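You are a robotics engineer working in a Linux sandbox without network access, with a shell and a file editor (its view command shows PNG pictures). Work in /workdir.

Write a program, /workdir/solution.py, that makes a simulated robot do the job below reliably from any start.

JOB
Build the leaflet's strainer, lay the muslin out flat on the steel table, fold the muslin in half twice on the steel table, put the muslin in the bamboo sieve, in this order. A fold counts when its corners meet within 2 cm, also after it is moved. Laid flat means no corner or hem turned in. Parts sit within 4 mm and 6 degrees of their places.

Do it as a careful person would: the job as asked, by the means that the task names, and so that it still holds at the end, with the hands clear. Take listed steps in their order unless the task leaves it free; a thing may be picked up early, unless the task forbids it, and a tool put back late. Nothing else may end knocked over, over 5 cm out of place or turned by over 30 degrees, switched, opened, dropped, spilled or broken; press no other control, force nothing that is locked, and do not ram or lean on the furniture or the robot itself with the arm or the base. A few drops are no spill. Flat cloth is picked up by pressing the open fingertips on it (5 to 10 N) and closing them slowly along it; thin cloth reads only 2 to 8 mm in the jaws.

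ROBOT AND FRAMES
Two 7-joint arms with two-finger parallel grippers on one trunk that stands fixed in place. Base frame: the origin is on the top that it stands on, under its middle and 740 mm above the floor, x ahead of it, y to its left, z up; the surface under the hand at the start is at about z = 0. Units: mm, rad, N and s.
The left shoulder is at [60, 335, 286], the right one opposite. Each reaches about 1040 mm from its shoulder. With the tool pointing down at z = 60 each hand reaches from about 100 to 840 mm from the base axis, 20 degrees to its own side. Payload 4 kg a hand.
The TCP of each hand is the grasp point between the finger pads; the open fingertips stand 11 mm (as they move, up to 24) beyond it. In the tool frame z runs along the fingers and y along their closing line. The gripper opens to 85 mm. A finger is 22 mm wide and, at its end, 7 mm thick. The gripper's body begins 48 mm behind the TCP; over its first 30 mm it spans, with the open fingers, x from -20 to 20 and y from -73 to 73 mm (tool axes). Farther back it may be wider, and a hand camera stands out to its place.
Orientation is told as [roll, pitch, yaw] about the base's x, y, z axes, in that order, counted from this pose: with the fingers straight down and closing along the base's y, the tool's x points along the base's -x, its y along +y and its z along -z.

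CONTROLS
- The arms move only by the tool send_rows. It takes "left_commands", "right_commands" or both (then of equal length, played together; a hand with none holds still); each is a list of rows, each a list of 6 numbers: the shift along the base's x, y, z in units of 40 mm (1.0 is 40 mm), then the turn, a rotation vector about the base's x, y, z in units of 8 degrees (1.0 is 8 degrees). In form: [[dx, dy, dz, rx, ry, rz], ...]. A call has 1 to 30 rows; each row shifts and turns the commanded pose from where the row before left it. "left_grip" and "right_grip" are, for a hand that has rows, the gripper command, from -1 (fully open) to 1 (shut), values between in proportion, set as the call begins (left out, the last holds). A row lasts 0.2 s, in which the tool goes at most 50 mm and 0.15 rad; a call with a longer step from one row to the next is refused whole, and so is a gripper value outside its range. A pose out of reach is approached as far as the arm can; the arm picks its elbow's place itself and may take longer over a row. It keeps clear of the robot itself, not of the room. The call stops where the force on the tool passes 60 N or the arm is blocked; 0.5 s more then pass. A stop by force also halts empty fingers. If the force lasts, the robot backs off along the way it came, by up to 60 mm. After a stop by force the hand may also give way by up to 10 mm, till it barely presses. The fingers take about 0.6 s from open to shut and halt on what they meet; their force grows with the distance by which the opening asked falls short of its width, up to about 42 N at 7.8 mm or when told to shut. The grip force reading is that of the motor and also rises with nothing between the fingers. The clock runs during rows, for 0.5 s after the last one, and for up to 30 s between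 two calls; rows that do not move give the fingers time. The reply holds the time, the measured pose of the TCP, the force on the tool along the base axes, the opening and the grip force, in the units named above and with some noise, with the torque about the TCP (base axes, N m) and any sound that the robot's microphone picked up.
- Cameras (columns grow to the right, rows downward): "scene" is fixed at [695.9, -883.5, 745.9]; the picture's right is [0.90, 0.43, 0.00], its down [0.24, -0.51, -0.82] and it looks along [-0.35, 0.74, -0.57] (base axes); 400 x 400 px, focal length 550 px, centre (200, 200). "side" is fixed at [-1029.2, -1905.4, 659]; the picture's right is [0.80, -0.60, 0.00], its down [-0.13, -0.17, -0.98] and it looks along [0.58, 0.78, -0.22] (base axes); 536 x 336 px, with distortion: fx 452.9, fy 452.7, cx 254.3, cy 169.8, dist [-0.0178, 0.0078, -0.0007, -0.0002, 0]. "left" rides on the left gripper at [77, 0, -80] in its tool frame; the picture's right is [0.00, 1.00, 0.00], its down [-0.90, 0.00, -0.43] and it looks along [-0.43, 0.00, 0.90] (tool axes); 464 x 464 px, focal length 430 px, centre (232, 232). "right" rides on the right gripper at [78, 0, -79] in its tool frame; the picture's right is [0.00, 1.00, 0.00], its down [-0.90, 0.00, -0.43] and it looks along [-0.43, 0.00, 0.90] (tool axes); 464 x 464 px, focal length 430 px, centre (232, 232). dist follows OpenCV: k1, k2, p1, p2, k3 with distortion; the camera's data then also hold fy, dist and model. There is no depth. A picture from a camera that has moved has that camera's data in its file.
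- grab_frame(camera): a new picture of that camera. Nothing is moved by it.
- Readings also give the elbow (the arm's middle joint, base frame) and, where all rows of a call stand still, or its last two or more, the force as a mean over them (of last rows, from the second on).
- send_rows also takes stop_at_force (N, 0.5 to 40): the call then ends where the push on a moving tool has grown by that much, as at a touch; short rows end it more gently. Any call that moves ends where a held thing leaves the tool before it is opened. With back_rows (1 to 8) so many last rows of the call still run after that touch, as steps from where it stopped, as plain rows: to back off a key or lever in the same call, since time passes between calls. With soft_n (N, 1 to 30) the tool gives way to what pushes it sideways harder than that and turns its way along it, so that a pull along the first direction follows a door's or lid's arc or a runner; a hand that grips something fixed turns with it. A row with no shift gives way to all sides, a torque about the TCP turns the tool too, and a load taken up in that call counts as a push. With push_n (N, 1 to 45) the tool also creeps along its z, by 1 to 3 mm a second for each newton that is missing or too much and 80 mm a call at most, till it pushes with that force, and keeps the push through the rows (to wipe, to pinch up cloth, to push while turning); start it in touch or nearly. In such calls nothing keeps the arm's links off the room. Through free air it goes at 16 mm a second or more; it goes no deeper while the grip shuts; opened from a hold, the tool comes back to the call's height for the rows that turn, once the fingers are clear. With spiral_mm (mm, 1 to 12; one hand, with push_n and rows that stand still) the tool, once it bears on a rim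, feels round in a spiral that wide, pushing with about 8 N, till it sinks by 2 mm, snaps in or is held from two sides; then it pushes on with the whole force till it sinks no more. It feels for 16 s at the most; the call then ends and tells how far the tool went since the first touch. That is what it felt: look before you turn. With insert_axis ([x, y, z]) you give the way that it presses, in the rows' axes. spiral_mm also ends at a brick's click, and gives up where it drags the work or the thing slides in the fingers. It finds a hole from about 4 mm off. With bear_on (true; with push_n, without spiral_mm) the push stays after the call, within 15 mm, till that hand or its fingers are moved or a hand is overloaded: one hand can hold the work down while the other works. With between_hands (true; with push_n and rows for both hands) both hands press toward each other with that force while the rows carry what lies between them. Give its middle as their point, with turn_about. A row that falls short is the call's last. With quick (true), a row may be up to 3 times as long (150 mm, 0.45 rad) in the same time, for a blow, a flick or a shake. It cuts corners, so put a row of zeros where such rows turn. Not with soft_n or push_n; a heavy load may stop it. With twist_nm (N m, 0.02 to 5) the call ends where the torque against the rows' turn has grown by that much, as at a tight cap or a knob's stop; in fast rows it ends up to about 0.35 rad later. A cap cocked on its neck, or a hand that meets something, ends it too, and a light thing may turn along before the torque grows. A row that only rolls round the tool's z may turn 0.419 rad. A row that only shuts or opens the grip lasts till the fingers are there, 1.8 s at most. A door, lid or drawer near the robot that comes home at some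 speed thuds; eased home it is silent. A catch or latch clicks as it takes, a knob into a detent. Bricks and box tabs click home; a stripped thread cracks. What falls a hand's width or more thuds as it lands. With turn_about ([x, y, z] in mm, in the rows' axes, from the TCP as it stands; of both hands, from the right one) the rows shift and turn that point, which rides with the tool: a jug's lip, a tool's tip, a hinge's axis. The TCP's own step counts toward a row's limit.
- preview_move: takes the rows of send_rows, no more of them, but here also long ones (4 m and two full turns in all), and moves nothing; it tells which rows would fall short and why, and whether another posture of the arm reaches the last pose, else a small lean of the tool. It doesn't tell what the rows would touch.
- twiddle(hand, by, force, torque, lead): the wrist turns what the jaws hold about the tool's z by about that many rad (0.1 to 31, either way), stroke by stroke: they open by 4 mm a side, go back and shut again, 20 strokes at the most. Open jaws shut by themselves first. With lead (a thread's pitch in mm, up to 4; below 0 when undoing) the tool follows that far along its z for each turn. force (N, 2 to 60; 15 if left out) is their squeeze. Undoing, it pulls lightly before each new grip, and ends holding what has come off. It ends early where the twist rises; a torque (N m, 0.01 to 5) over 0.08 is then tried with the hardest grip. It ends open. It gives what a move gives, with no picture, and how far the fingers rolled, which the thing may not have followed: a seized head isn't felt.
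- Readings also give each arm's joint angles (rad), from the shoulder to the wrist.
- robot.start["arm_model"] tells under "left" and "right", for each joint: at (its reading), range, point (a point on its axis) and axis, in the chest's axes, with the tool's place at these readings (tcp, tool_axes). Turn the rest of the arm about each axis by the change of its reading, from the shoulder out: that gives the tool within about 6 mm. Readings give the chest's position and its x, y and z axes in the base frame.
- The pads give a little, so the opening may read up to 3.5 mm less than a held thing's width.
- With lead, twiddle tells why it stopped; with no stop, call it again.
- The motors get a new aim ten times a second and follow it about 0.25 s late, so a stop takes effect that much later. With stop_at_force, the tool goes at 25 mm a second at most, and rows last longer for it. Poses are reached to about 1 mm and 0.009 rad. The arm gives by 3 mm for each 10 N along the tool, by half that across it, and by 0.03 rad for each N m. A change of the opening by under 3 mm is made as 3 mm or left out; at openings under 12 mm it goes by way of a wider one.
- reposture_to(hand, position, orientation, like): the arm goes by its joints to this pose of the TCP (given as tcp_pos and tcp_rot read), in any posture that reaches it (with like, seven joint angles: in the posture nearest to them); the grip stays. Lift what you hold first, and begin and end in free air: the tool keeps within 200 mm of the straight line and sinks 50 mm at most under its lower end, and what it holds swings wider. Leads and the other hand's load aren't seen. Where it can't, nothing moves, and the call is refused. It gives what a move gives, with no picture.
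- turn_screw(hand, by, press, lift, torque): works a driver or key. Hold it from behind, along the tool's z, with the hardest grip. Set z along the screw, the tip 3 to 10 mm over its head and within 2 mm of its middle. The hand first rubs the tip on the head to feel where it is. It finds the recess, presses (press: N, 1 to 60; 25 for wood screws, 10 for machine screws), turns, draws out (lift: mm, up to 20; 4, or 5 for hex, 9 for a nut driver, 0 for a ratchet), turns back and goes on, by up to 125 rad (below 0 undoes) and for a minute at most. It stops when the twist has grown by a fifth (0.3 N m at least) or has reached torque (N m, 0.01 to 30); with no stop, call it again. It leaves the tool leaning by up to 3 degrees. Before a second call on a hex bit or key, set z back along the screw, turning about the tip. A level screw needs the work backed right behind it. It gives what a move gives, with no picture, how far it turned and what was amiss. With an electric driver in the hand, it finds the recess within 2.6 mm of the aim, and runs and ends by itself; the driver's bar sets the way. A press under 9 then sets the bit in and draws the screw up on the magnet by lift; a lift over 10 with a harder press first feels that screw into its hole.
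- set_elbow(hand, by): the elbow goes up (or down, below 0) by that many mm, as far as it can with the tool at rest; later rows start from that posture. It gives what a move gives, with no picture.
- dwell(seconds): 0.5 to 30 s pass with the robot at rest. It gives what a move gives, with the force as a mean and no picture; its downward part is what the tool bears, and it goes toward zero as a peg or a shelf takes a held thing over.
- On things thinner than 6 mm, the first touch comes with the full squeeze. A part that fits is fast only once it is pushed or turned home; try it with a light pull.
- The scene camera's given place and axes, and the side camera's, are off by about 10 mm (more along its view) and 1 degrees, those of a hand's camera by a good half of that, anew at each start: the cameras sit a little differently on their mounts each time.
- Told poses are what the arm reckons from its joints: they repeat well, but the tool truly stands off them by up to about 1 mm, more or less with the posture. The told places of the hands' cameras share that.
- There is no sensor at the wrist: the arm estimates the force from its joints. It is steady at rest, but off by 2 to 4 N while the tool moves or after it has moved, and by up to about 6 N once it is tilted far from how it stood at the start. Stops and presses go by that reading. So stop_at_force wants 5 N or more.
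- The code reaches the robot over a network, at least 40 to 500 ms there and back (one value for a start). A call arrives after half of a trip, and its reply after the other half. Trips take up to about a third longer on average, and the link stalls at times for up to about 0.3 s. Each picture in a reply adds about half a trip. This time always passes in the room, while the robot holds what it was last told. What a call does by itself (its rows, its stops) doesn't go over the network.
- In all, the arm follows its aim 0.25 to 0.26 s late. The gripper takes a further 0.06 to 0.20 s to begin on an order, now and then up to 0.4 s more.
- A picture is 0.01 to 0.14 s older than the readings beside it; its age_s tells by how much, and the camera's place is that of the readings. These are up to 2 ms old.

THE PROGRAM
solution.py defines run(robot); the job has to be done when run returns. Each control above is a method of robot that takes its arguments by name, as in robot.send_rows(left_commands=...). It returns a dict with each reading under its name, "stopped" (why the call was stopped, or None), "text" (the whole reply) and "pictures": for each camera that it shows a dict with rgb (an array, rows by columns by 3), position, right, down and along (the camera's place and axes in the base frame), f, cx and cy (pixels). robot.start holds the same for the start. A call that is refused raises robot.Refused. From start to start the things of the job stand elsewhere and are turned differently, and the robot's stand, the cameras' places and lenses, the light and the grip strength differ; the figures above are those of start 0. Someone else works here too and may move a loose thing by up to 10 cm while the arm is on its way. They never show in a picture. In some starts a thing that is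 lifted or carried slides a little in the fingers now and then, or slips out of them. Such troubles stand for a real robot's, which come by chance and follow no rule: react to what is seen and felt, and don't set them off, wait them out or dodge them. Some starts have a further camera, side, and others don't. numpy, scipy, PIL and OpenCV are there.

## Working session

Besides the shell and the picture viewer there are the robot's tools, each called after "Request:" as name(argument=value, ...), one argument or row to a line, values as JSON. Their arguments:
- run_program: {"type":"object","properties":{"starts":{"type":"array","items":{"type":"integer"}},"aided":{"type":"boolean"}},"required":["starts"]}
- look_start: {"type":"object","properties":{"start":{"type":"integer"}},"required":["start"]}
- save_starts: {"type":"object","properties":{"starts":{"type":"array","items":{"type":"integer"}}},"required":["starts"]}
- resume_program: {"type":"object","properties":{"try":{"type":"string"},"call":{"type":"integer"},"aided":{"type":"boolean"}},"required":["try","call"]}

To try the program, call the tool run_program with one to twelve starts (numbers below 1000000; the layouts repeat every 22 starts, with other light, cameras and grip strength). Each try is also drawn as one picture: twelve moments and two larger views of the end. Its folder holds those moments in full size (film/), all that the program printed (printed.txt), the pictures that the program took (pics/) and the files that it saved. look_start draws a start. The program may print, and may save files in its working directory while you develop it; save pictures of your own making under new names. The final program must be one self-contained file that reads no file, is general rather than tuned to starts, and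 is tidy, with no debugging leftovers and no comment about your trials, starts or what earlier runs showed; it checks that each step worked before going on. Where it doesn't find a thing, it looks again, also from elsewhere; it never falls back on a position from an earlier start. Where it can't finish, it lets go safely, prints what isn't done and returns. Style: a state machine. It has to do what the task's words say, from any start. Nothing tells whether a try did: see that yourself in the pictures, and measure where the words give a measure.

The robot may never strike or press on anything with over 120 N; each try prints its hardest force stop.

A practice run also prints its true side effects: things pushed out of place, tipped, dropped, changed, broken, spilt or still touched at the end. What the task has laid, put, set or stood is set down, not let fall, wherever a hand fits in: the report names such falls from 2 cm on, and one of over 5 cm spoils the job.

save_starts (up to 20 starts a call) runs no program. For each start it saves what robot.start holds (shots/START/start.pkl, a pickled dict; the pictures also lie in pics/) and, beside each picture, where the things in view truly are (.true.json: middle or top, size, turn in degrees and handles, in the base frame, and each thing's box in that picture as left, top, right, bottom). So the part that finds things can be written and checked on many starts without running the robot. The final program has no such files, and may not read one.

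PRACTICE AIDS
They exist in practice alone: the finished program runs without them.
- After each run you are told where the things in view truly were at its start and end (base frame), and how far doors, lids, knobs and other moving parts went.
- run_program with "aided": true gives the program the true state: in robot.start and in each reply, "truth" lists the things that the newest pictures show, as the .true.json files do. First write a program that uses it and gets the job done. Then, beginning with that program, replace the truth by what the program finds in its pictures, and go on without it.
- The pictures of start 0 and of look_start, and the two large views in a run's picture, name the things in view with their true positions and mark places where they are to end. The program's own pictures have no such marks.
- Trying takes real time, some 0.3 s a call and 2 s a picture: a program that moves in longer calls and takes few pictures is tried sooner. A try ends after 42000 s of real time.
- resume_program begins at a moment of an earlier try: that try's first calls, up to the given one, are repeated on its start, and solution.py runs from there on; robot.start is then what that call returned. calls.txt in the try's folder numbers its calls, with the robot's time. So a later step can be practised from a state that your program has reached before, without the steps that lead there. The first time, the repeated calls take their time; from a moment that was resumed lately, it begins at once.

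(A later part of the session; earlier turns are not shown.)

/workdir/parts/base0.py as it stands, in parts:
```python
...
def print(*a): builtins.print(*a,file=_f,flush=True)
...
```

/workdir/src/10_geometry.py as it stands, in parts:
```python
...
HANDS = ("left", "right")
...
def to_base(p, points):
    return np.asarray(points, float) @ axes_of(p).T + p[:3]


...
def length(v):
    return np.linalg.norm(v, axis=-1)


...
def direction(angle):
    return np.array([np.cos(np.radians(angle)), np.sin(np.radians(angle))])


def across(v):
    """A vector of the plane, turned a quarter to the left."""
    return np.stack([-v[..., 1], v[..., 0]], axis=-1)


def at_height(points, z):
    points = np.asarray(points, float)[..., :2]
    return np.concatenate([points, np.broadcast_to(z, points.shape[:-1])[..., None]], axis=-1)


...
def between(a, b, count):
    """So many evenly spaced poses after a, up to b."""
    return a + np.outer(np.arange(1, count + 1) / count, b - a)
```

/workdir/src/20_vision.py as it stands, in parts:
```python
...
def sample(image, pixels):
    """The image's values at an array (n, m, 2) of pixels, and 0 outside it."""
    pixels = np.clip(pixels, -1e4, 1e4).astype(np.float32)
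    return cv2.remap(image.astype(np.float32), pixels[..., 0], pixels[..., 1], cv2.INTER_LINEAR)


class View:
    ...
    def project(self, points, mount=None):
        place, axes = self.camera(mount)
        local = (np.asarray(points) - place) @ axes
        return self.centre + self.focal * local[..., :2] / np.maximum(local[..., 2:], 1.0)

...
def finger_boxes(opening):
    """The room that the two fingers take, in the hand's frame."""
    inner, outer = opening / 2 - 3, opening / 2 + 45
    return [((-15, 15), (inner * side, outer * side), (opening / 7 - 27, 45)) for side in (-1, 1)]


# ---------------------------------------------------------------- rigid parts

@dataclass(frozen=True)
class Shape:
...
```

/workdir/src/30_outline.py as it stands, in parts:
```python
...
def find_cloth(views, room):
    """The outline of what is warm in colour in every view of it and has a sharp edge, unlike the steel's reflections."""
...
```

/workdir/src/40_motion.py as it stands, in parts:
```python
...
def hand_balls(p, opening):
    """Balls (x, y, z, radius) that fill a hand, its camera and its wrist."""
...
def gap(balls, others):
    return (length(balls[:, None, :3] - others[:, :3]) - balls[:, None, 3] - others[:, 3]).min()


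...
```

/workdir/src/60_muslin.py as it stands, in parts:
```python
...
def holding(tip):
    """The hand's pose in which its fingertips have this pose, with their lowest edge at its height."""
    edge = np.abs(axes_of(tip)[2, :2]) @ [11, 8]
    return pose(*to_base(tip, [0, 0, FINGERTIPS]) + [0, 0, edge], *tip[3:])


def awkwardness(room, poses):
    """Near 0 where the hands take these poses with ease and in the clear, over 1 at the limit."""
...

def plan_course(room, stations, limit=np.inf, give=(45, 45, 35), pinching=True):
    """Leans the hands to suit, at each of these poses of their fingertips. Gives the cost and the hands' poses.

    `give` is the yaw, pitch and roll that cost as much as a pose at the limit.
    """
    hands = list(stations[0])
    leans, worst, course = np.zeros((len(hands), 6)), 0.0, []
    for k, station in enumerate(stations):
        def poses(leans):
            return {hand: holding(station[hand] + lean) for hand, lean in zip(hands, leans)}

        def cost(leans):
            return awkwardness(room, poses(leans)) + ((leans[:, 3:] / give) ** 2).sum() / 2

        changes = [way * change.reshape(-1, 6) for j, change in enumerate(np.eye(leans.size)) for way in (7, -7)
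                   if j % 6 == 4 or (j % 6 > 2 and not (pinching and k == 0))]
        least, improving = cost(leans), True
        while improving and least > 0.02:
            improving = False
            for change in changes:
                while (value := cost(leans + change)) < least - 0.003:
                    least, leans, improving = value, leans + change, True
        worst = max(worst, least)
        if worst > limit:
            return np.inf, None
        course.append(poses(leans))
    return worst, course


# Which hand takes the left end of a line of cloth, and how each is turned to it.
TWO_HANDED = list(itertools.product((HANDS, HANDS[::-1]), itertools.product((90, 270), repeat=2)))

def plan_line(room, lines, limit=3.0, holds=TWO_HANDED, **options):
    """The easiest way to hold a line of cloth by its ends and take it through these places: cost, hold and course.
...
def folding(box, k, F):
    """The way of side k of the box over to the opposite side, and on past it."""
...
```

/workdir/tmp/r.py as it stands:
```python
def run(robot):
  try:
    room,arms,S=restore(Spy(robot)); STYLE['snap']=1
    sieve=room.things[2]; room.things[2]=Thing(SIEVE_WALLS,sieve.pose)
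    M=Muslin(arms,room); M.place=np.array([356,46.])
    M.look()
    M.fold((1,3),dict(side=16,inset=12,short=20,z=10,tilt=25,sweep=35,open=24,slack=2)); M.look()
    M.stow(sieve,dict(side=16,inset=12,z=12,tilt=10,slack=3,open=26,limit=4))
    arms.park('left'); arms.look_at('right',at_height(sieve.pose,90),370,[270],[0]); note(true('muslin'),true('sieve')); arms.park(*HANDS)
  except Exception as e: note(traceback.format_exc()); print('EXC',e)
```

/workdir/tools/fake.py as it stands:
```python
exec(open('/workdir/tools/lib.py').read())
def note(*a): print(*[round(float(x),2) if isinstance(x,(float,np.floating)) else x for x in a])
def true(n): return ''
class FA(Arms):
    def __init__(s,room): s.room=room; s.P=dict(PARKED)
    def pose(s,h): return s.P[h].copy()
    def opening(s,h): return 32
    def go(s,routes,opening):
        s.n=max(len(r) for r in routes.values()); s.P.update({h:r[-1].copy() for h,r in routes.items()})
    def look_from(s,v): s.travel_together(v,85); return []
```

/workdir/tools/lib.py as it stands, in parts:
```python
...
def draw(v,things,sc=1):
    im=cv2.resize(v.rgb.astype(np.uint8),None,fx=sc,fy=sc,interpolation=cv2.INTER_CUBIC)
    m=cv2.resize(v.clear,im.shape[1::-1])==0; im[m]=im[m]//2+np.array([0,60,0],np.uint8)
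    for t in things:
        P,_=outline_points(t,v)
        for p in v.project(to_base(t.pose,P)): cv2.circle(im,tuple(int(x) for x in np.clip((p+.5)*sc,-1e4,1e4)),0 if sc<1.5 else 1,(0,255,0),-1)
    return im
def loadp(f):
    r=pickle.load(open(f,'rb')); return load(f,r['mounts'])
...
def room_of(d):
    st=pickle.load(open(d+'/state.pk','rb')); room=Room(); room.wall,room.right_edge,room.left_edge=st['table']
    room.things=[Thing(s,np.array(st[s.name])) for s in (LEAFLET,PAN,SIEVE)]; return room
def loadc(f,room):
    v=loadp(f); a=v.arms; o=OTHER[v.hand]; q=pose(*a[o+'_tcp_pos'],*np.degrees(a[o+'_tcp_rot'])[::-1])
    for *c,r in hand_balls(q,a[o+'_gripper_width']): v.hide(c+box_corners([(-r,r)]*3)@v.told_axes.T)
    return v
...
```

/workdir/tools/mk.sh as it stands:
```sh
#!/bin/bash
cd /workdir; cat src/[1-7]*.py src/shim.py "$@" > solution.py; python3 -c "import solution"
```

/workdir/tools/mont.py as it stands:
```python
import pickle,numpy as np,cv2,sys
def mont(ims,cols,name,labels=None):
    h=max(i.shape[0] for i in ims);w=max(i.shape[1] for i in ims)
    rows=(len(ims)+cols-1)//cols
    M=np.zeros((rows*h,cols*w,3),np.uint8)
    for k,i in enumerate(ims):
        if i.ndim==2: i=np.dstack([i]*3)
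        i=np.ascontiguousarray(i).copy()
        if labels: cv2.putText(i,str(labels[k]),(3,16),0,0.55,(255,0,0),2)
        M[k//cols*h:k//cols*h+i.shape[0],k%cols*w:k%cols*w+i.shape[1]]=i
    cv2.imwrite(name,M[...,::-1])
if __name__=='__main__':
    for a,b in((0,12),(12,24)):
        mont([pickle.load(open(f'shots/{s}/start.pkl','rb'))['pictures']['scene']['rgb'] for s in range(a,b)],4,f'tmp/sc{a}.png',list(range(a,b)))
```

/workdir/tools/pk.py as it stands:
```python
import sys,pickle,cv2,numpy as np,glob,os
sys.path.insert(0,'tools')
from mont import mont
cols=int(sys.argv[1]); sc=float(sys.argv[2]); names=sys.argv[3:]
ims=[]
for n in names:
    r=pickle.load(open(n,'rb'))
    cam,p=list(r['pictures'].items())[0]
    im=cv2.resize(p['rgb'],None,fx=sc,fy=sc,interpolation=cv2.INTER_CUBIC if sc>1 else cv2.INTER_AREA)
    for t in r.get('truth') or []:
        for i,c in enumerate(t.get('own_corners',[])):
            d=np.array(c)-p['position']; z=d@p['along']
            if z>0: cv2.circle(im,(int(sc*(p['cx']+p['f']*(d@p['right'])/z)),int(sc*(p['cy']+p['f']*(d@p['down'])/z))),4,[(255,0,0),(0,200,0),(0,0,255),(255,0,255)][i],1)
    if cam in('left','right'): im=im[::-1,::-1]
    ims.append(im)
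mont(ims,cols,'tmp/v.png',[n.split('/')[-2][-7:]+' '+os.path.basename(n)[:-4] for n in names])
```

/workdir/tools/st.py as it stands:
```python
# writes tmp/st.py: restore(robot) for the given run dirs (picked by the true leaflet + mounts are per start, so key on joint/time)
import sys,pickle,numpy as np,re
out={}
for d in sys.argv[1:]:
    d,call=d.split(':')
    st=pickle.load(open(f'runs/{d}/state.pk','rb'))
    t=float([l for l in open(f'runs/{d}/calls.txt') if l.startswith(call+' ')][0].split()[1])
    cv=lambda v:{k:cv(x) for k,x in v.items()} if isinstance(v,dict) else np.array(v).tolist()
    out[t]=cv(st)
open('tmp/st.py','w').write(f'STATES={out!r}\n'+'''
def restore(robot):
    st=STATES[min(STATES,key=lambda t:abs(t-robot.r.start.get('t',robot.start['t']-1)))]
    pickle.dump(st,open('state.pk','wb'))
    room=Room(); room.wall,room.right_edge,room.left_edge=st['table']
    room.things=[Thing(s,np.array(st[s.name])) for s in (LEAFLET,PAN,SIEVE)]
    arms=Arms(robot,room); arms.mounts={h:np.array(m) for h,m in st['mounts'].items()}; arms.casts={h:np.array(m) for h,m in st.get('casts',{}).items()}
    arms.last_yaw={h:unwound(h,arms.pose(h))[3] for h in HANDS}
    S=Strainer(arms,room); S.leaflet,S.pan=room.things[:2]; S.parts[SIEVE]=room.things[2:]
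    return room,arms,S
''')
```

View /workdir/runs/017_start14/film.png

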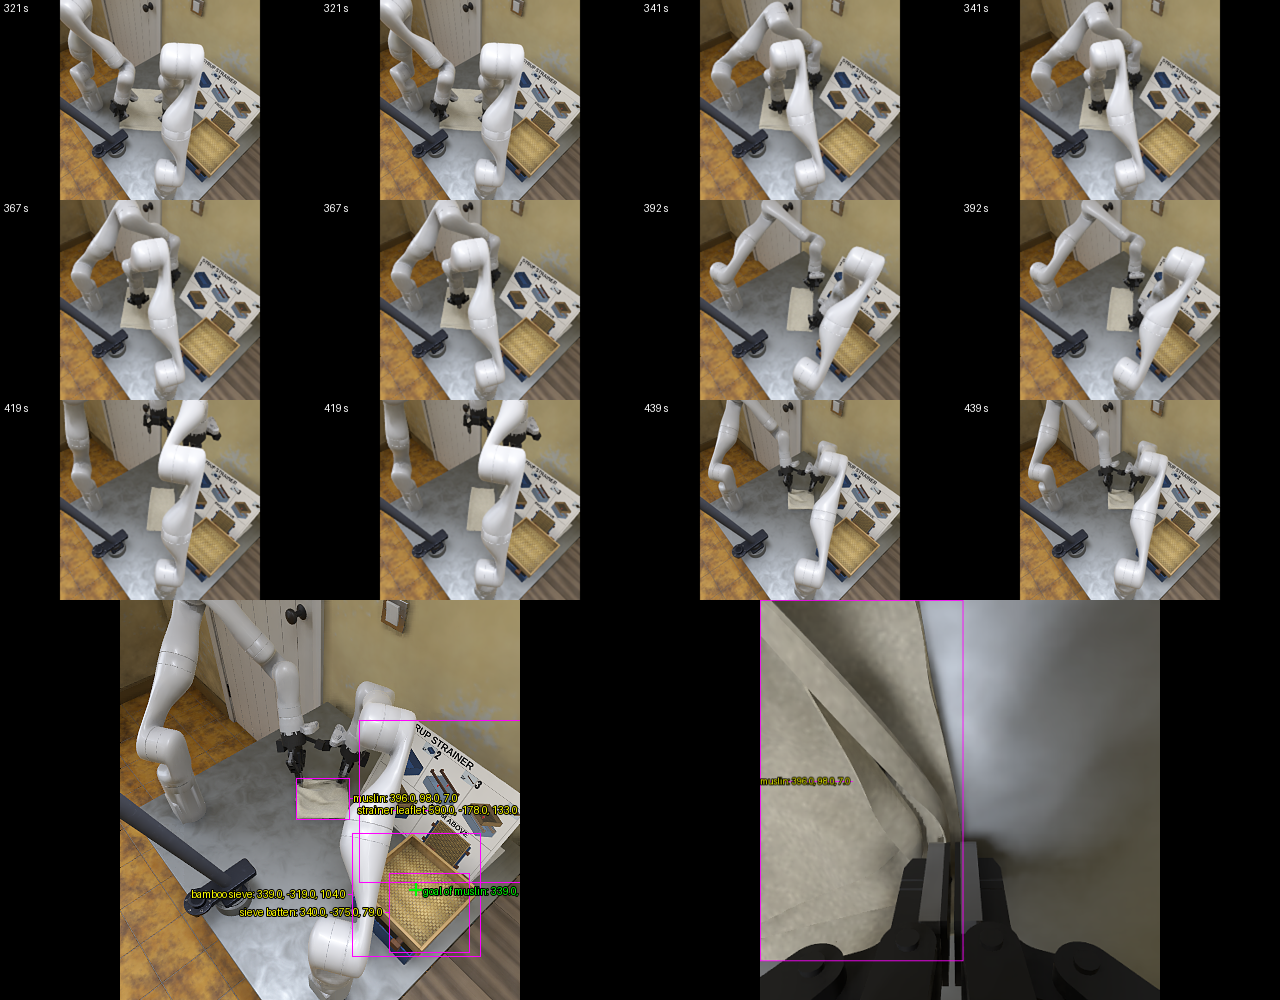

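```bash
cd /workdir && cat > tmp/t.py <<'E'
exec(open('/workdir/tools/fake.py').read())
L=pose(417.3, 202.1,  34.9, 142. ,   7. ,  39.); R=pose(498.2,  98.8,  34.4, 322. ,   0. ,   3.)
print(gap(hand_balls(L,34),hand_balls(R,34)))
d='runs/017_start14'; room=room_of(d)
V=[loadc(f'{d}/p00{i}.pkl',room) for i in (3,4)]; o=find_cloth(V,room)
c,h,course=plan_line(room,folding(o.box,3,dict(side=16,inset=12,short=20,z=10,tilt=25,sweep=35,open=24,slack=2)),give=(25,35,35))
for a,b in zip(course,course[1:]):
    print(*a.values(),[round(gap(*[hand_balls(a[h]+t*(b[h]-a[h]),3) for h in HANDS])) for t in (0,.25,.5,.75)])
ims=[]
for f in (10,11):
    v=loadp(f'{d}/p0{f}.pkl'); ims.append(v.rgb.astype(np.uint8)[...,::-1])
im=cv2.imread(d+'/film/11_439s.png'); print(im.shape); ims.append(cv2.resize(im[90:206,150:266],None,fx=4,fy=4,interpolation=cv2.INTER_CUBIC))
cv2.imwrite('tmp/v.png',np.hstack(ims))
E
python3 tmp/t.py; cat tools/grip.py; ls parts
```

```text
34.05095661823249
[199.1 -10.   26.3 135.   21.    0. ] [ 300.5 -111.2   26.3  315.    21.     0. ] [29, 29, 29, 30]
[207.3  -3.3  55.7 142.   21.    0. ] [311.9 -98.   56.8 315.   21.  -14. ] [31, 32, 32, 33]
[249.   38.4 116.4 135.   21.   -7. ] [353.  -57.2 116.4 315.   21.   -7. ] [33, 33, 33, 33]
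[290.6  80.2 147.2 135.   21.   -4.5] [394.6 -15.4 147.6 315.   21.   -9.5] [33, 33, 33, 33]
[324.4 113.7 142.7 128.   21.    3. ] [427.3  17.7 143.6 315.   21.  -17. ] [33, 30, 30, 33]
[365.3 155.  104.5 135.   21.    6. ] [468.1  62.9 103.7 301.    7.  -27. ] [38, 6, -15, 2]
[403.7 187.1  68.9 142.    7.   39. ] [487.1  84.8  69.7 308.    7.   -4. ] [33, 35, 34, 33]
[417.3 202.1  34.9 142.    7.   39. ] [498.2  98.8  34.4 322.    0.    3. ] [34, 34, 34, 34]
(400, 640, 3)
import pickle,numpy as np,cv2,sys
sys.path.insert(0,'tools')
from mont import mont
from scipy.spatial.transform import Rotation as Rot
ims=[]
def pr(p,c,sc):
    d=np.array(c)-p['position']; z=d@p['along']
    return (int(sc*(p['cx']+p['f']*(d@p['right'])/z)),int(sc*(p['cy']+p['f']*(d@p['down'])/z)))
for n,h,ax,flip in (('runs/008_start1/g0.pkl','left',0,1),('runs/008_start1/g1.pkl','left',1,1),('shots/20/start.pkl','right',0,0),('runs/008_start1/g2.pkl',None,0,1)):
    r=pickle.load(open(n,'rb')); p=r['pictures'].get('scene') or r['pictures']['right']; a=r.get('arms',r); sc=1.6 if flip else 1.85
    im=cv2.resize(p['rgb'],None,fx=sc,fy=sc,interpolation=cv2.INTER_CUBIC); im=(255*(im/255.)**0.6).astype(np.uint8)
    if h:
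        R=Rot.from_euler('xyz',a[h+'_tcp_rot']); o=np.array(a[h+'_tcp_pos'])
        for u in range(-125,126,25):
            for z in range(-25,301,25):
                v=np.zeros(3); v[ax]=u; v[2]=z
                cv2.circle(im,pr(p,o+R.apply(v),sc),2,(255,0,0) if u%100==0 and z%100==0 else (0,255,0),-1)
    else:
        for x in range(-100,126,25):
            for z in range(0,200,25): cv2.circle(im,pr(p,(0,x,z),sc),2,(255,0,0) if x%100==0 and z%100==0 else (0,255,0),-1)
    ims.append(im[::-1,::-1] if flip else im)
mont(ims,2,'tmp/v.png')
abuild.py
base0.py
cl0.py
```

View /workdir/tmp/v.png

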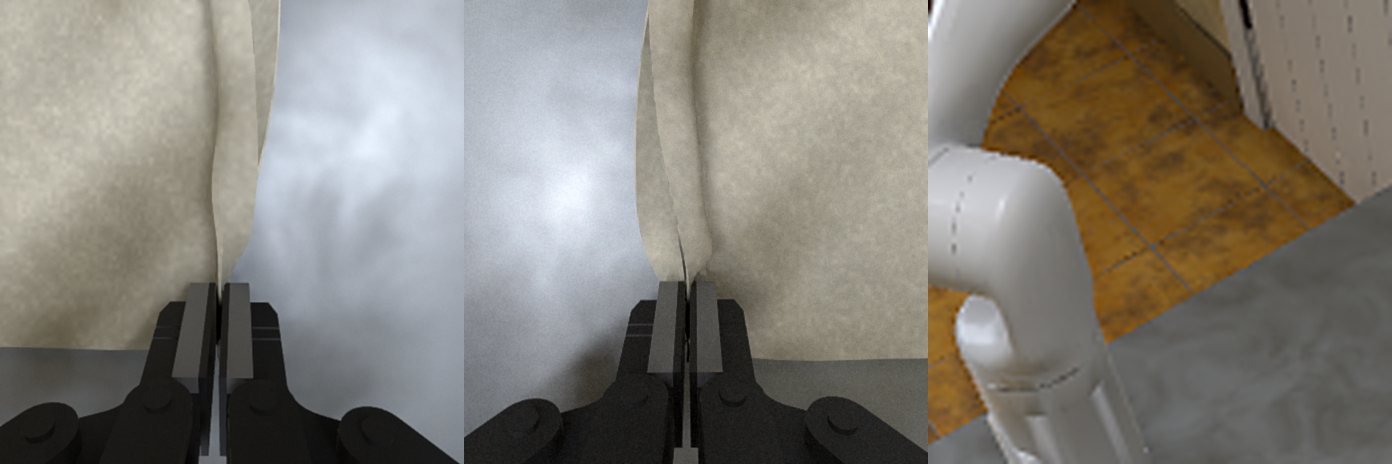

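```bash
cd /workdir && grep -h -c "not where it was" runs/01[13]_*/log.txt | tr '\n' ' '; grep "not where it was" runs/0*/log.txt | cut -c1-140; python3 - <<'E'
s=open('src/60_muslin.py').read()
old=s[s.index("def plan_course"):s.index("# Which hand takes")]
new='''def plan_course(room, stations, limit=np.inf, give=(45, 45, 35), pinching=True):
    """Leans the hands to suit, at each of these poses of their fingertips. Gives the cost and the hands' poses.

    `give` is the yaw, pitch and roll that cost as much as a pose at the limit.
    """
    hands = list(stations[0])
    leans, worst, course = np.zeros((len(hands), 6)), 0.0, []
    for station in stations:
        def poses(leans):
            return {hand: holding(station[hand] + lean) for hand, lean in zip(hands, leans)}

        def cost(leans, before=leans):
            return awkwardness(room, poses(leans)) + ((np.vstack([leans, leans - before])[:, 3:] / give) ** 2).sum() / 3

        changes = [way * change.reshape(-1, 6) for j, change in enumerate(np.eye(leans.size)) for way in (6, -6)
                   if j % 6 == 4 or (j % 6 > 2 and (course or not pinching))]
        least, improving = cost(leans), True
        while improving and least > 0.02:
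            improving = False
            for change in changes:
                while (value := cost(leans + change)) < least - 0.003:
                    least, leans, improving = value, leans + change, True
        course.append(poses(leans))
        on_the_way = zip(*(between(course[-2:][0][hand], course[-1][hand], 4) for hand in hands))
        worst = max(worst, least, *(awkwardness(room, dict(zip(hands, pair))) for pair in on_the_way))
        if worst > limit:
            return np.inf, None
    return worst, course


'''
s=s.replace(old,new)
open('src/60_muslin.py','w').write(s)
E
python3 tmp/t.py; tools/mk.sh tmp/st.py tmp/r.py
```

```text
9 0 0 0 0 2 3 0 0 7 0 0 0 0 0 0 0 0 0 0 0 0 runs/009_start1/log.txt:[105 t235 r213] SETBACK the batten is not where it was
runs/009_start1/log.txt:[129 t282 r249] SETBACK the batten is not where it was
runs/009_start1/log.txt:[153 t329 r288] SETBACK the batten is not where it was
runs/009_start1/log.txt:[178 t380 r327] SETBACK the batten is not where it was
runs/009_start1/log.txt:[203 t431 r368] SETBACK the batten is not where it was
runs/009_start11/log.txt:[65 t162 r144] SETBACK the batten is not where it was
runs/009_start11/log.txt:[148 t360 r303] SETBACK the batten is not where it was
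runs/009_start11/log.txt:[171 t412 r345] SETBACK the batten is not where it was
runs/009_start11/log.txt:[194 t463 r384] SETBACK the batten is not where it was
runs/009_start16/log.txt:[130 t306 r271] SETBACK the batten is not where it was
runs/009_start16/log.txt:[185 t424 r370] SETBACK the batten is not where it was
runs/009_start16/log.txt:[240 t538 r468] SETBACK the batten is not where it was
runs/009_start16/log.txt:[263 t584 r501] SETBACK the batten is not where it was
runs/010_start0/log.txt:[155 t355 r275] SETBACK the pan is not where it was
runs/010_start0/log.txt:[183 t413 r318] SETBACK the pan or the held sieve is not where it was
runs/010_start0/log.txt:[212 t470 r364] SETBACK the pan or the held sieve is not where it was
runs/010_start0/log.txt:[241 t528 r411] SETBACK the pan or the held sieve is not where it was
runs/010_start1/log.txt:[37 t96 r82] SETBACK the batten is not where it was
runs/010_start1/log.txt:[55 t126 r102] SETBACK the batten is not where it was
runs/010_start1/log.txt:[74 t162 r127] SETBACK the batten is not where it was
runs/010_start1/log.txt:[93 t197 r151] SETBACK the batten is not where it was
runs/010_start1/log.txt:[111 t228 r173] SETBACK the batten is not where it was
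runs/010_start1/log.txt:[130 t263 r196] SETBACK the batten is not where it was
runs/010_start1/log.txt:[148 t294 r218] SETBACK the batten is not where it was
runs/010_start1/log.txt:[166 t324 r239] SETBACK the batten is not where it was
runs/010_start1/log.txt:[185 t360 r265] SETBACK the batten is not where it was
runs/010_start11/log.txt:[114 t285 r222] SETBACK the pan is not where it was
runs/010_start11/log.txt:[142 t348 r268] SETBACK the pan or the held sieve is not where it was
runs/010_start11/log.txt:[172 t412 r315] SETBACK the pan or the held sieve is not where it was
runs/010_start11/log.txt:[201 t472 r361] SETBACK the pan or the held sieve is not where it was
runs/010_start11/log.txt:[230 t538 r412] SETBACK the pan or the held sieve is not where it was
runs/010_start11/log.txt:[259 t599 r459] SETBACK the pan or the held sieve is not where it was
runs/010_start14/log.txt:[113 t228 r193] SETBACK the pan is not where it was
runs/010_start14/log.txt:[152 t291 r240] SETBACK the pan is not where it was
runs/010_start14/log.txt:[191 t357 r290] SETBACK the pan is not where it was
runs/010_start20/log.txt:[114 t230 r190] SETBACK the pan is not where it was
runs/010_start20/log.txt:[126 t248 r202] SETBACK the pan is not where it was
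runs/010_start20/log.txt:[166 t314 r250] SETBACK the pan is not where it was
runs/010_start20/log.txt:[205 t378 r298] SETBACK the pan is not where it was
runs/010_start9/log.txt:[35 t88 r77] SETBACK the batten is not where it was
runs/010_start9/log.txt:[52 t124 r101] SETBACK the batten is not where it was
runs/010_start9/log.txt:[149 t332 r258] SETBACK the pan is not where it was
runs/010_start9/log.txt:[177 t386 r299] SETBACK the pan or the held sieve is not where it was
runs/010_start9/log.txt:[206 t439 r341] SETBACK the pan or the held sieve is not where it was
runs/010_start9/log.txt:[235 t494 r385] SETBACK the pan or the held sieve is not where it was
runs/011_start1/log.txt:[37 t95 r107] SETBACK the batten is not where it was
runs/011_start1/log.txt:[55 t127 r131] SETBACK the batten is not where it was
runs/011_start1/log.txt:[73 t160 r159] SETBACK the batten is not where it was
runs/011_start1/log.txt:[91 t192 r185] SETBACK the batten is not where it was
runs/011_start1/log.txt:[110 t231 r213] SETBACK the batten is not where it was
runs/011_start1/log.txt:[128 t263 r237] SETBACK the batten is not where it was
runs/011_start1/log.txt:[146 t295 r262] SETBACK the batten is not where it was
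runs/011_start1/log.txt:[164 t328 r285] SETBACK the batten is not where it was
runs/011_start1/log.txt:[182 t360 r308] SETBACK the batten is not where it was
runs/011_start2/log.txt:[126 t276 r268] SETBACK the pan or the held sieve is not where it was
runs/011_start2/log.txt:[156 t344 r320] SETBACK the pan or the held sieve is not where it was
runs/011_start3/log.txt:[129 t311 r287] SETBACK the pan or the held sieve is not where it was
runs/011_start3/log.txt:[159 t377 r337] SETBACK the pan or the held sieve is not where it was
runs/011_start3/log.txt:[188 t438 r388] SETBACK the pan or the held sieve is not where it was
runs/011_start6/log.txt:[84 t184 r192] SETBACK the batten is not where it was
runs/011_start6/log.txt:[102 t217 r217] SETBACK the batten is not where it was
runs/011_start6/log.txt:[120 t252 r244] SETBACK the batten is not where it was
runs/011_start6/log.txt:[138 t286 r270] SETBACK the batten is not where it was
runs/011_start6/log.txt:[156 t317 r295] SETBACK the batten is not where it was
runs/011_start6/log.txt:[174 t349 r318] SETBACK the batten is not where it was
runs/011_start6/log.txt:[192 t382 r342] SETBACK the batten is not where it was
34.05095661823249
[200.  -10.8  26.2 -45.  -18.    0. ] [ 296.2 -106.9   25.   135.    -6.     0. ] [44, 44, 43, 43]
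[208.9  -3.3  55.6 -45.  -18.    0. ] [303.7 -98.   54.4 135.   -6.    0. ] [42, 42, 42, 42]
[249.8  37.1 116.2 -39.  -18.    6. ] [346.7 -55.  114.4 135.   -6.    0. ] [41, 41, 41, 41]
[289.7  76.1 147.5 -33.  -18.    9.5] [388.3 -13.3 145.6 135.   -6.    2.5] [41, 42, 42, 43]
[320.6 106.5 143.1 -27.  -18.    8. ] [421.2  19.7 142.  135.   -6.   10. ] [45, 44, 43, 44]
[361.3 145.9 104.7 -21.  -18.   10. ] [463.2  65.3 102.8 135.    0.   20. ] [45, 43, 42, 41]
[385.8 168.5  71.4 -27.  -18.   23. ] [486.1  91.7  70.2 135.    6.   13. ] [40, 39, 38, 37]
[400.  182.5  37.4 -21.  -18.   23. ] [501.1 105.3  36.2 135.    6.   13. ] [37, 35, 34, 33]
(400, 640, 3)
```

Request:
resume_program(
  try="016_start14",
  call=188,
  aided=true,
)

```text
start 14: the program ran to its end; ended at 457 s after 24 calls; force stops 0; side effects: none; picture: runs/018_start14/film.png
truly, at the start (base frame, mm): sieve batten middle [436.0, 286.0, 13.0], turned -112.0 degrees; sieve batten middle [594.0, 298.0, 13.0], turned 58.0 degrees; bamboo sieve middle [229.0, 214.0, 21.0], turned -89.0 degrees; muslin middle [296.0, -33.0, 15.0], its own corners [[411.0, -34.0, 1.0], [353.0, 38.0, 2.0], [229.0, -60.0, 5.0], [232.0, -128.0, 1.0]], 23% lying open; steel table top [320.0, -4.0, 0.0], turned 90.0 degrees; bamboo sieve top [229.0, 214.0, 4.0], turned 91.0 degrees; strainer leaflet middle [590.0, -178.0, 133.0], turned -91.0 degrees; blue syrup pan middle [340.0, -320.0, 38.0], turned 0.0 degrees; light switch rocker middle [735.0, 200.0, 453.0], turned to 7.0 degrees (shut -7.0, open 7.0)
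truly, at the end (base frame, mm): sieve batten middle [340.0, -375.0, 79.0], turned -180.0 degrees; sieve batten middle [341.0, -265.0, 79.0], turned 0.0 degrees; bamboo sieve middle [339.0, -319.0, 104.0], turned -90.0 degrees; muslin middle [422.0, 121.0, 5.0], its own corners [[521.0, 101.0, 9.0], [509.0, 92.0, 1.0], [517.0, 85.0, 8.0], [536.0, 106.0, 1.0]], 28% lying open; steel table top [320.0, -4.0, 0.0], turned 90.0 degrees; bamboo sieve top [339.0, -319.0, 87.0], turned -180.0 degrees; light switch rocker middle [735.0, 200.0, 453.0], turned to 7.0 degrees (shut -7.0, open 7.0); strainer leaflet middle [590.0, -178.0, 133.0], turned -91.0 degrees
truly, parts that move: light switch rocker turns from -7 (shut) to 7 (open) degrees: 7 at the start, 7 to 7 on the way, 7 at the end
EXC the folded muslin is out of reach
```

```bash
cd /workdir && grep -v Traceback runs/018_start14/log.txt | cut -c1-330; ls runs/018_start14/*.pkl | tr '\n' ' '; python3 tools/pk.py 4 0.8 runs/018_start14/p0{13,14,18,19,2*}.pkl
```

```text
[2 t418 r9]    ! reposture_to []
[4 t418 r10] LOOK 2 48523 [321.6 158.3] [355.8  46.9] [([[298, -117, 4], [513, 107, 4], [517, 108, 16], [305, -113, 12]], 16.0, 0.5)]
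[4 t418 r12] FOLD 1.35 3 (('left', 'right'), (270, 90)) [185.4 -13.2] {'side': 16, 'inset': 12, 'short': 20, 'z': 10, 'tilt': 25, 'sweep': 35, 'open': 24, 'slack': 2} {'left': array([400.1, 182.5,  37.4, -21. , -18. ,  23. ]), 'right': array([501.3, 105.1,  36.2, 135. ,   6. ,  13. ])}
[8 t434 r27] pressed [(array([201.5, -11.4,  26.6, -45. , -17.9,   0.2]), array([-1.2,  0.2,  0.6])), (array([ 296.8, -106.9,   25.7,  135.1,   -6.1,    0. ]), array([ 1. , -2.7,  2.6]))]
[10 t437 r42] pinched [2.4, 1.6]
[12 t437 r44] held [([[301, -111, 17], [504, 92, 5], [508, 92, 17], [300, -110, 30]], 30.0, 0.48)]
[15 t443 r80] down [([[505, 94, 16], [509, 93, 0], [519, 87, 7], [504, 99, 28]], 28.0, 0.24)]
[20 t448 r97] up [([[521, 101, 9], [509, 92, 1], [517, 85, 8], [536, 106, 1]], 24.0, 0.28)]
[24 t457 r105] LOOK 2 26300 [173.1 160.1] [423.8 123.1] [([[521, 101, 9], [509, 92, 1], [517, 85, 8], [536, 106, 1]], 24.0, 0.28)]
[24 t457 r109] STOW [inf, inf, inf, inf] None None
runs/018_start14/p003.pkl runs/018_start14/p004.pkl runs/018_start14/p011.pkl runs/018_start14/p012.pkl runs/018_start14/p014.pkl runs/018_start14/p015.pkl runs/018_start14/p019.pkl runs/018_start14/p020.pkl runs/018_start14/p023.pkl runs/018_start14/p024.pkl Traceback (most recent call last):
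  File "/workdir/tools/pk.py", line 7, in <module>
    r=pickle.load(open(n,'rb'))
                  ~~~~^^^^^^^^
FileNotFoundError: [Errno 2] No such file or directory: 'runs/018_start14/p013.pkl'
```

View /workdir/tmp/v.png

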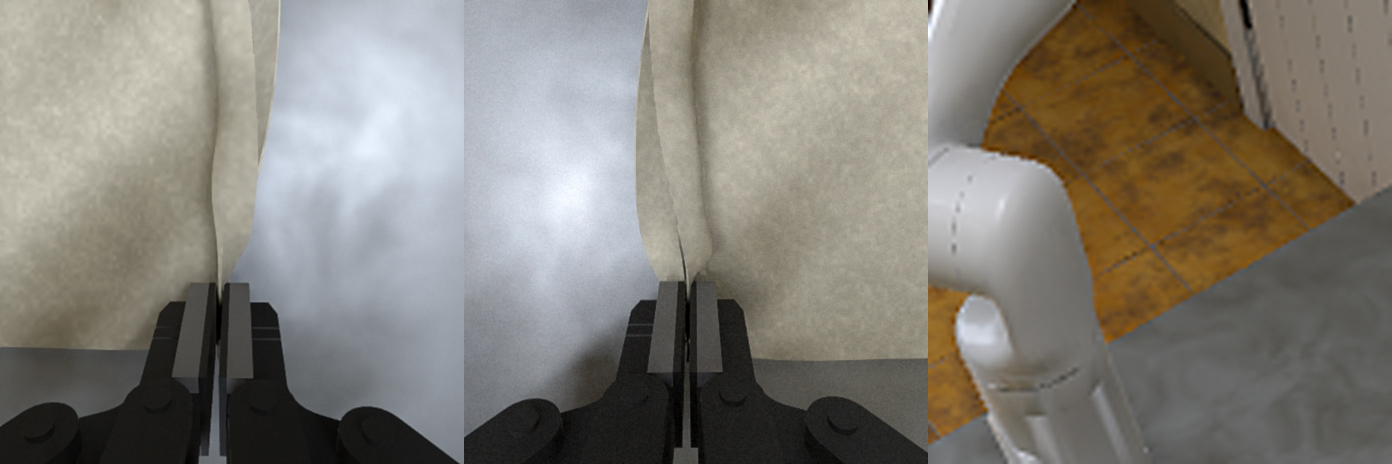

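```bash
cd /workdir && python3 tools/pk.py 4 0.8 runs/018_start14/p0{1*,2*}.pkl
```

```text
(no output)
```

View /workdir/tmp/v.png

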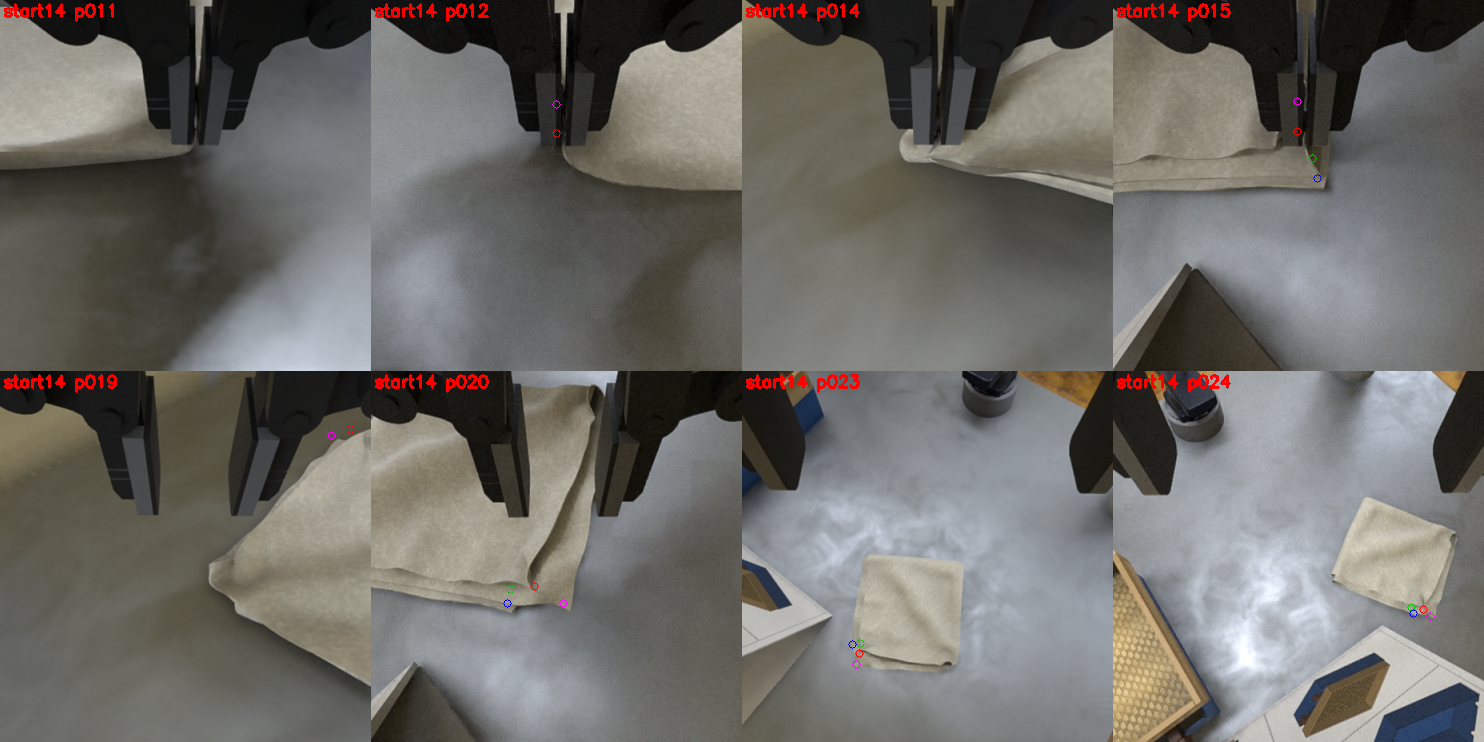

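```bash
cd /workdir && python3 - <<'E'
s=open('src/30_outline.py').read()
s+='''

def hem_beyond(view, point, outward, reach):
    """How far beyond the point the outermost sharp edge lies in a close view, or None. The steel's reflections are blurred."""
    steps = np.arange(-reach, reach, 0.3)
    lines = point + steps[:, None] * outward + np.arange(-8.5, 9, 0.5)[:, None, None] * across(outward)
    pixels = view.project(at_height(lines, 2))
    colours = sample(np.sqrt(view.balanced), pixels).reshape(7, 5, -1, 3).mean(axis=1)
    colours += 2 * (colours - colours.mean(axis=2, keepdims=True))
    fine, coarse = (gaussian_filter1d(colours, width, axis=1, order=1) for width in (2, 9))
    visible = cv2.erode(sample(view.clear, pixels), np.ones((1, 15))).reshape(7, 5, -1).min(axis=1) > 0.99
    found = []
    for sharpness in (length(fine) - length(coarse)) * visible:
        peaks, _ = find_peaks(sharpness, height=max(0.06, 0.3 * sharpness.max()))
        found.extend(steps[peaks[-1:]])
    if len(found) > 3 and np.sort(np.abs(found - np.median(found)))[3] < 3:
        return np.median(found)
    return None
'''
open('src/30_outline.py','w').write(s)
s=open('src/10_geometry.py').read()
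s=s.replace("from scipy.spatial","from scipy.signal import find_peaks\nfrom scipy.spatial")
open('src/10_geometry.py','w').write(s)
s=open('src/20_vision.py').read()
old=s[s.index("    inner, outer = opening / 2 - 3"):s.index("\n\n# ---------------------------------------------------------------- rigid")]
s=s.replace(old,'''    return [((-15, 15), ((opening / 2 - 3) * side, (opening / 2 + thickness) * side), (opening / 7 + low, 45))
            for side in (-1, 1) for thickness, low in ((20, -27), (45, 0))]
''')
open('src/20_vision.py','w').write(s)
E
cat > tmp/t.py <<'E'
exec(open('/workdir/tools/fake.py').read())
ims=[]
for f in ['018_start14/p011','018_start14/p012','018_start14/p014','018_start14/p015','016_start14/p030','016_start14/p031','018_start14/p020','018_start14/p023']:
    v=loadp(f'runs/{f}.pkl'); im=draw(v,[]); a=v.arms; q=pose(*a[v.hand+'_tcp_pos'],*np.degrees(a[v.hand+'_tcp_rot'])[::-1]); tip=to_base(q,[0,0,-24])[:2]
    for ang in (45,135,225,315):
      for off in (-45,-25,0,25,45):
        u=direction(ang); p=tip+off*across(u)+15*u; e=hem_beyond(v,p,u,25)
        if e is not None:
            A,B=v.project(at_height([p+e*u,p+(e+5)*u],2)).astype(int); cv2.line(im,A,B,(255,0,0),1); cv2.circle(im,A,2,(255,0,0),-1)
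    ims.append(cv2.resize(im,None,fx=.8,fy=.8))
mont(ims,4,'tmp/v.png')
E
python3 tmp/t.py
```

```text
(no output)
```

View /workdir/tmp/v.png

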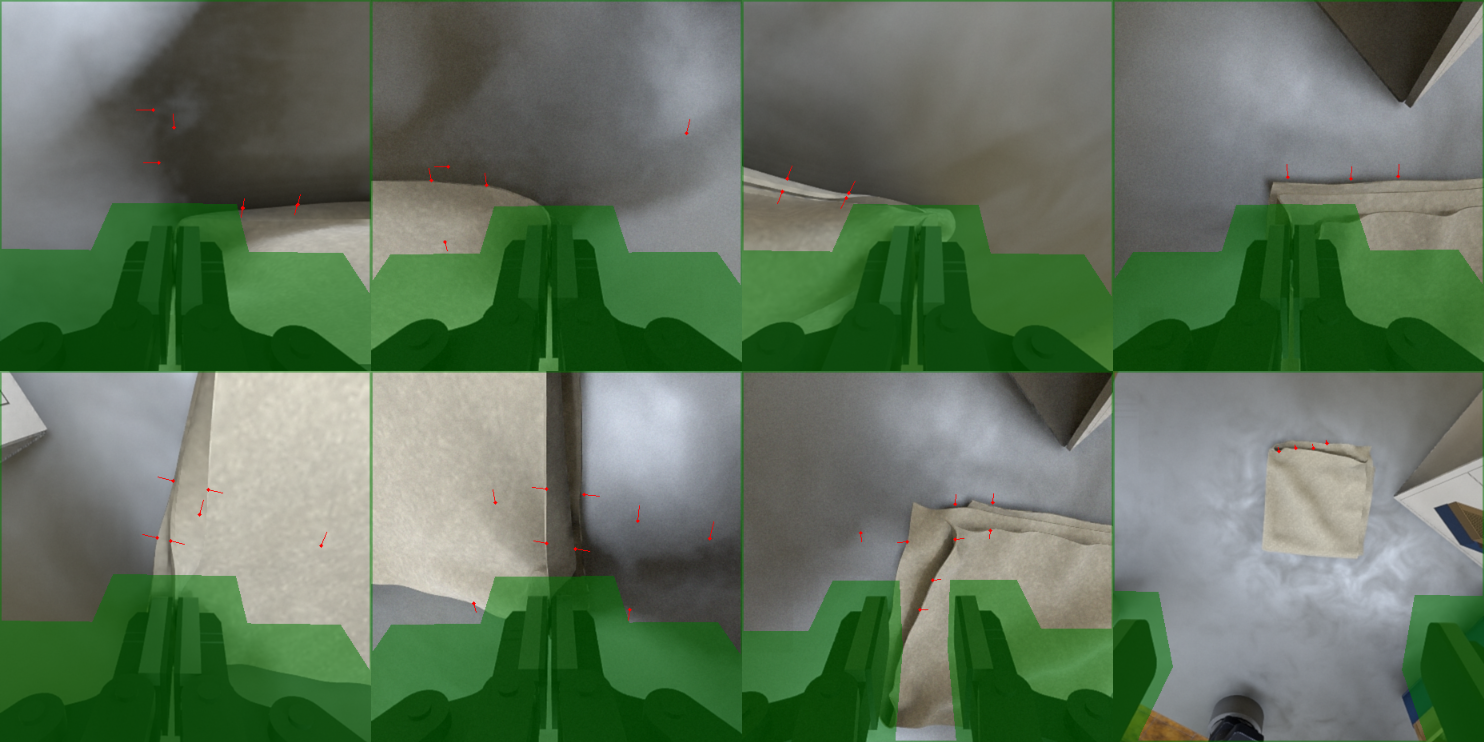

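```bash
cd /workdir && python3 - <<'E'
s=open('tmp/t.py').read()
src=open('src/30_outline.py').read(); f=src[src.index('def hem_beyond'):]
f=f.replace("found = []","found = []; H=[]").replace("found.extend(steps[peaks[-1:]])","found.extend(steps[peaks[-1:]]); H.extend(sharpness[peaks[-1:]])").replace("        return np.median(found)","        print(round(float(np.median(H)),2),end=' '); return np.median(found)")
s=s.replace("ims=[]\n",f+"\nims=[]\n").replace("    ims.append","    print(); ims.append")
exec(s)
E
```

```text
0.71 0.68 0.08 0.11 0.07 0.69 0.71 
0.07 0.09 0.07 0.65 0.6 
1.15 1.16 0.86 0.87 
0.27 0.43 0.37 
0.74 0.17 0.09 0.08 0.62 0.52 
0.09 0.08 0.1 0.94 0.66 0.57 0.09 0.34 0.51 
0.43 0.07 0.57 0.95 0.9 0.85 0.28 0.48 
0.4 0.57 0.55 0.35 
```

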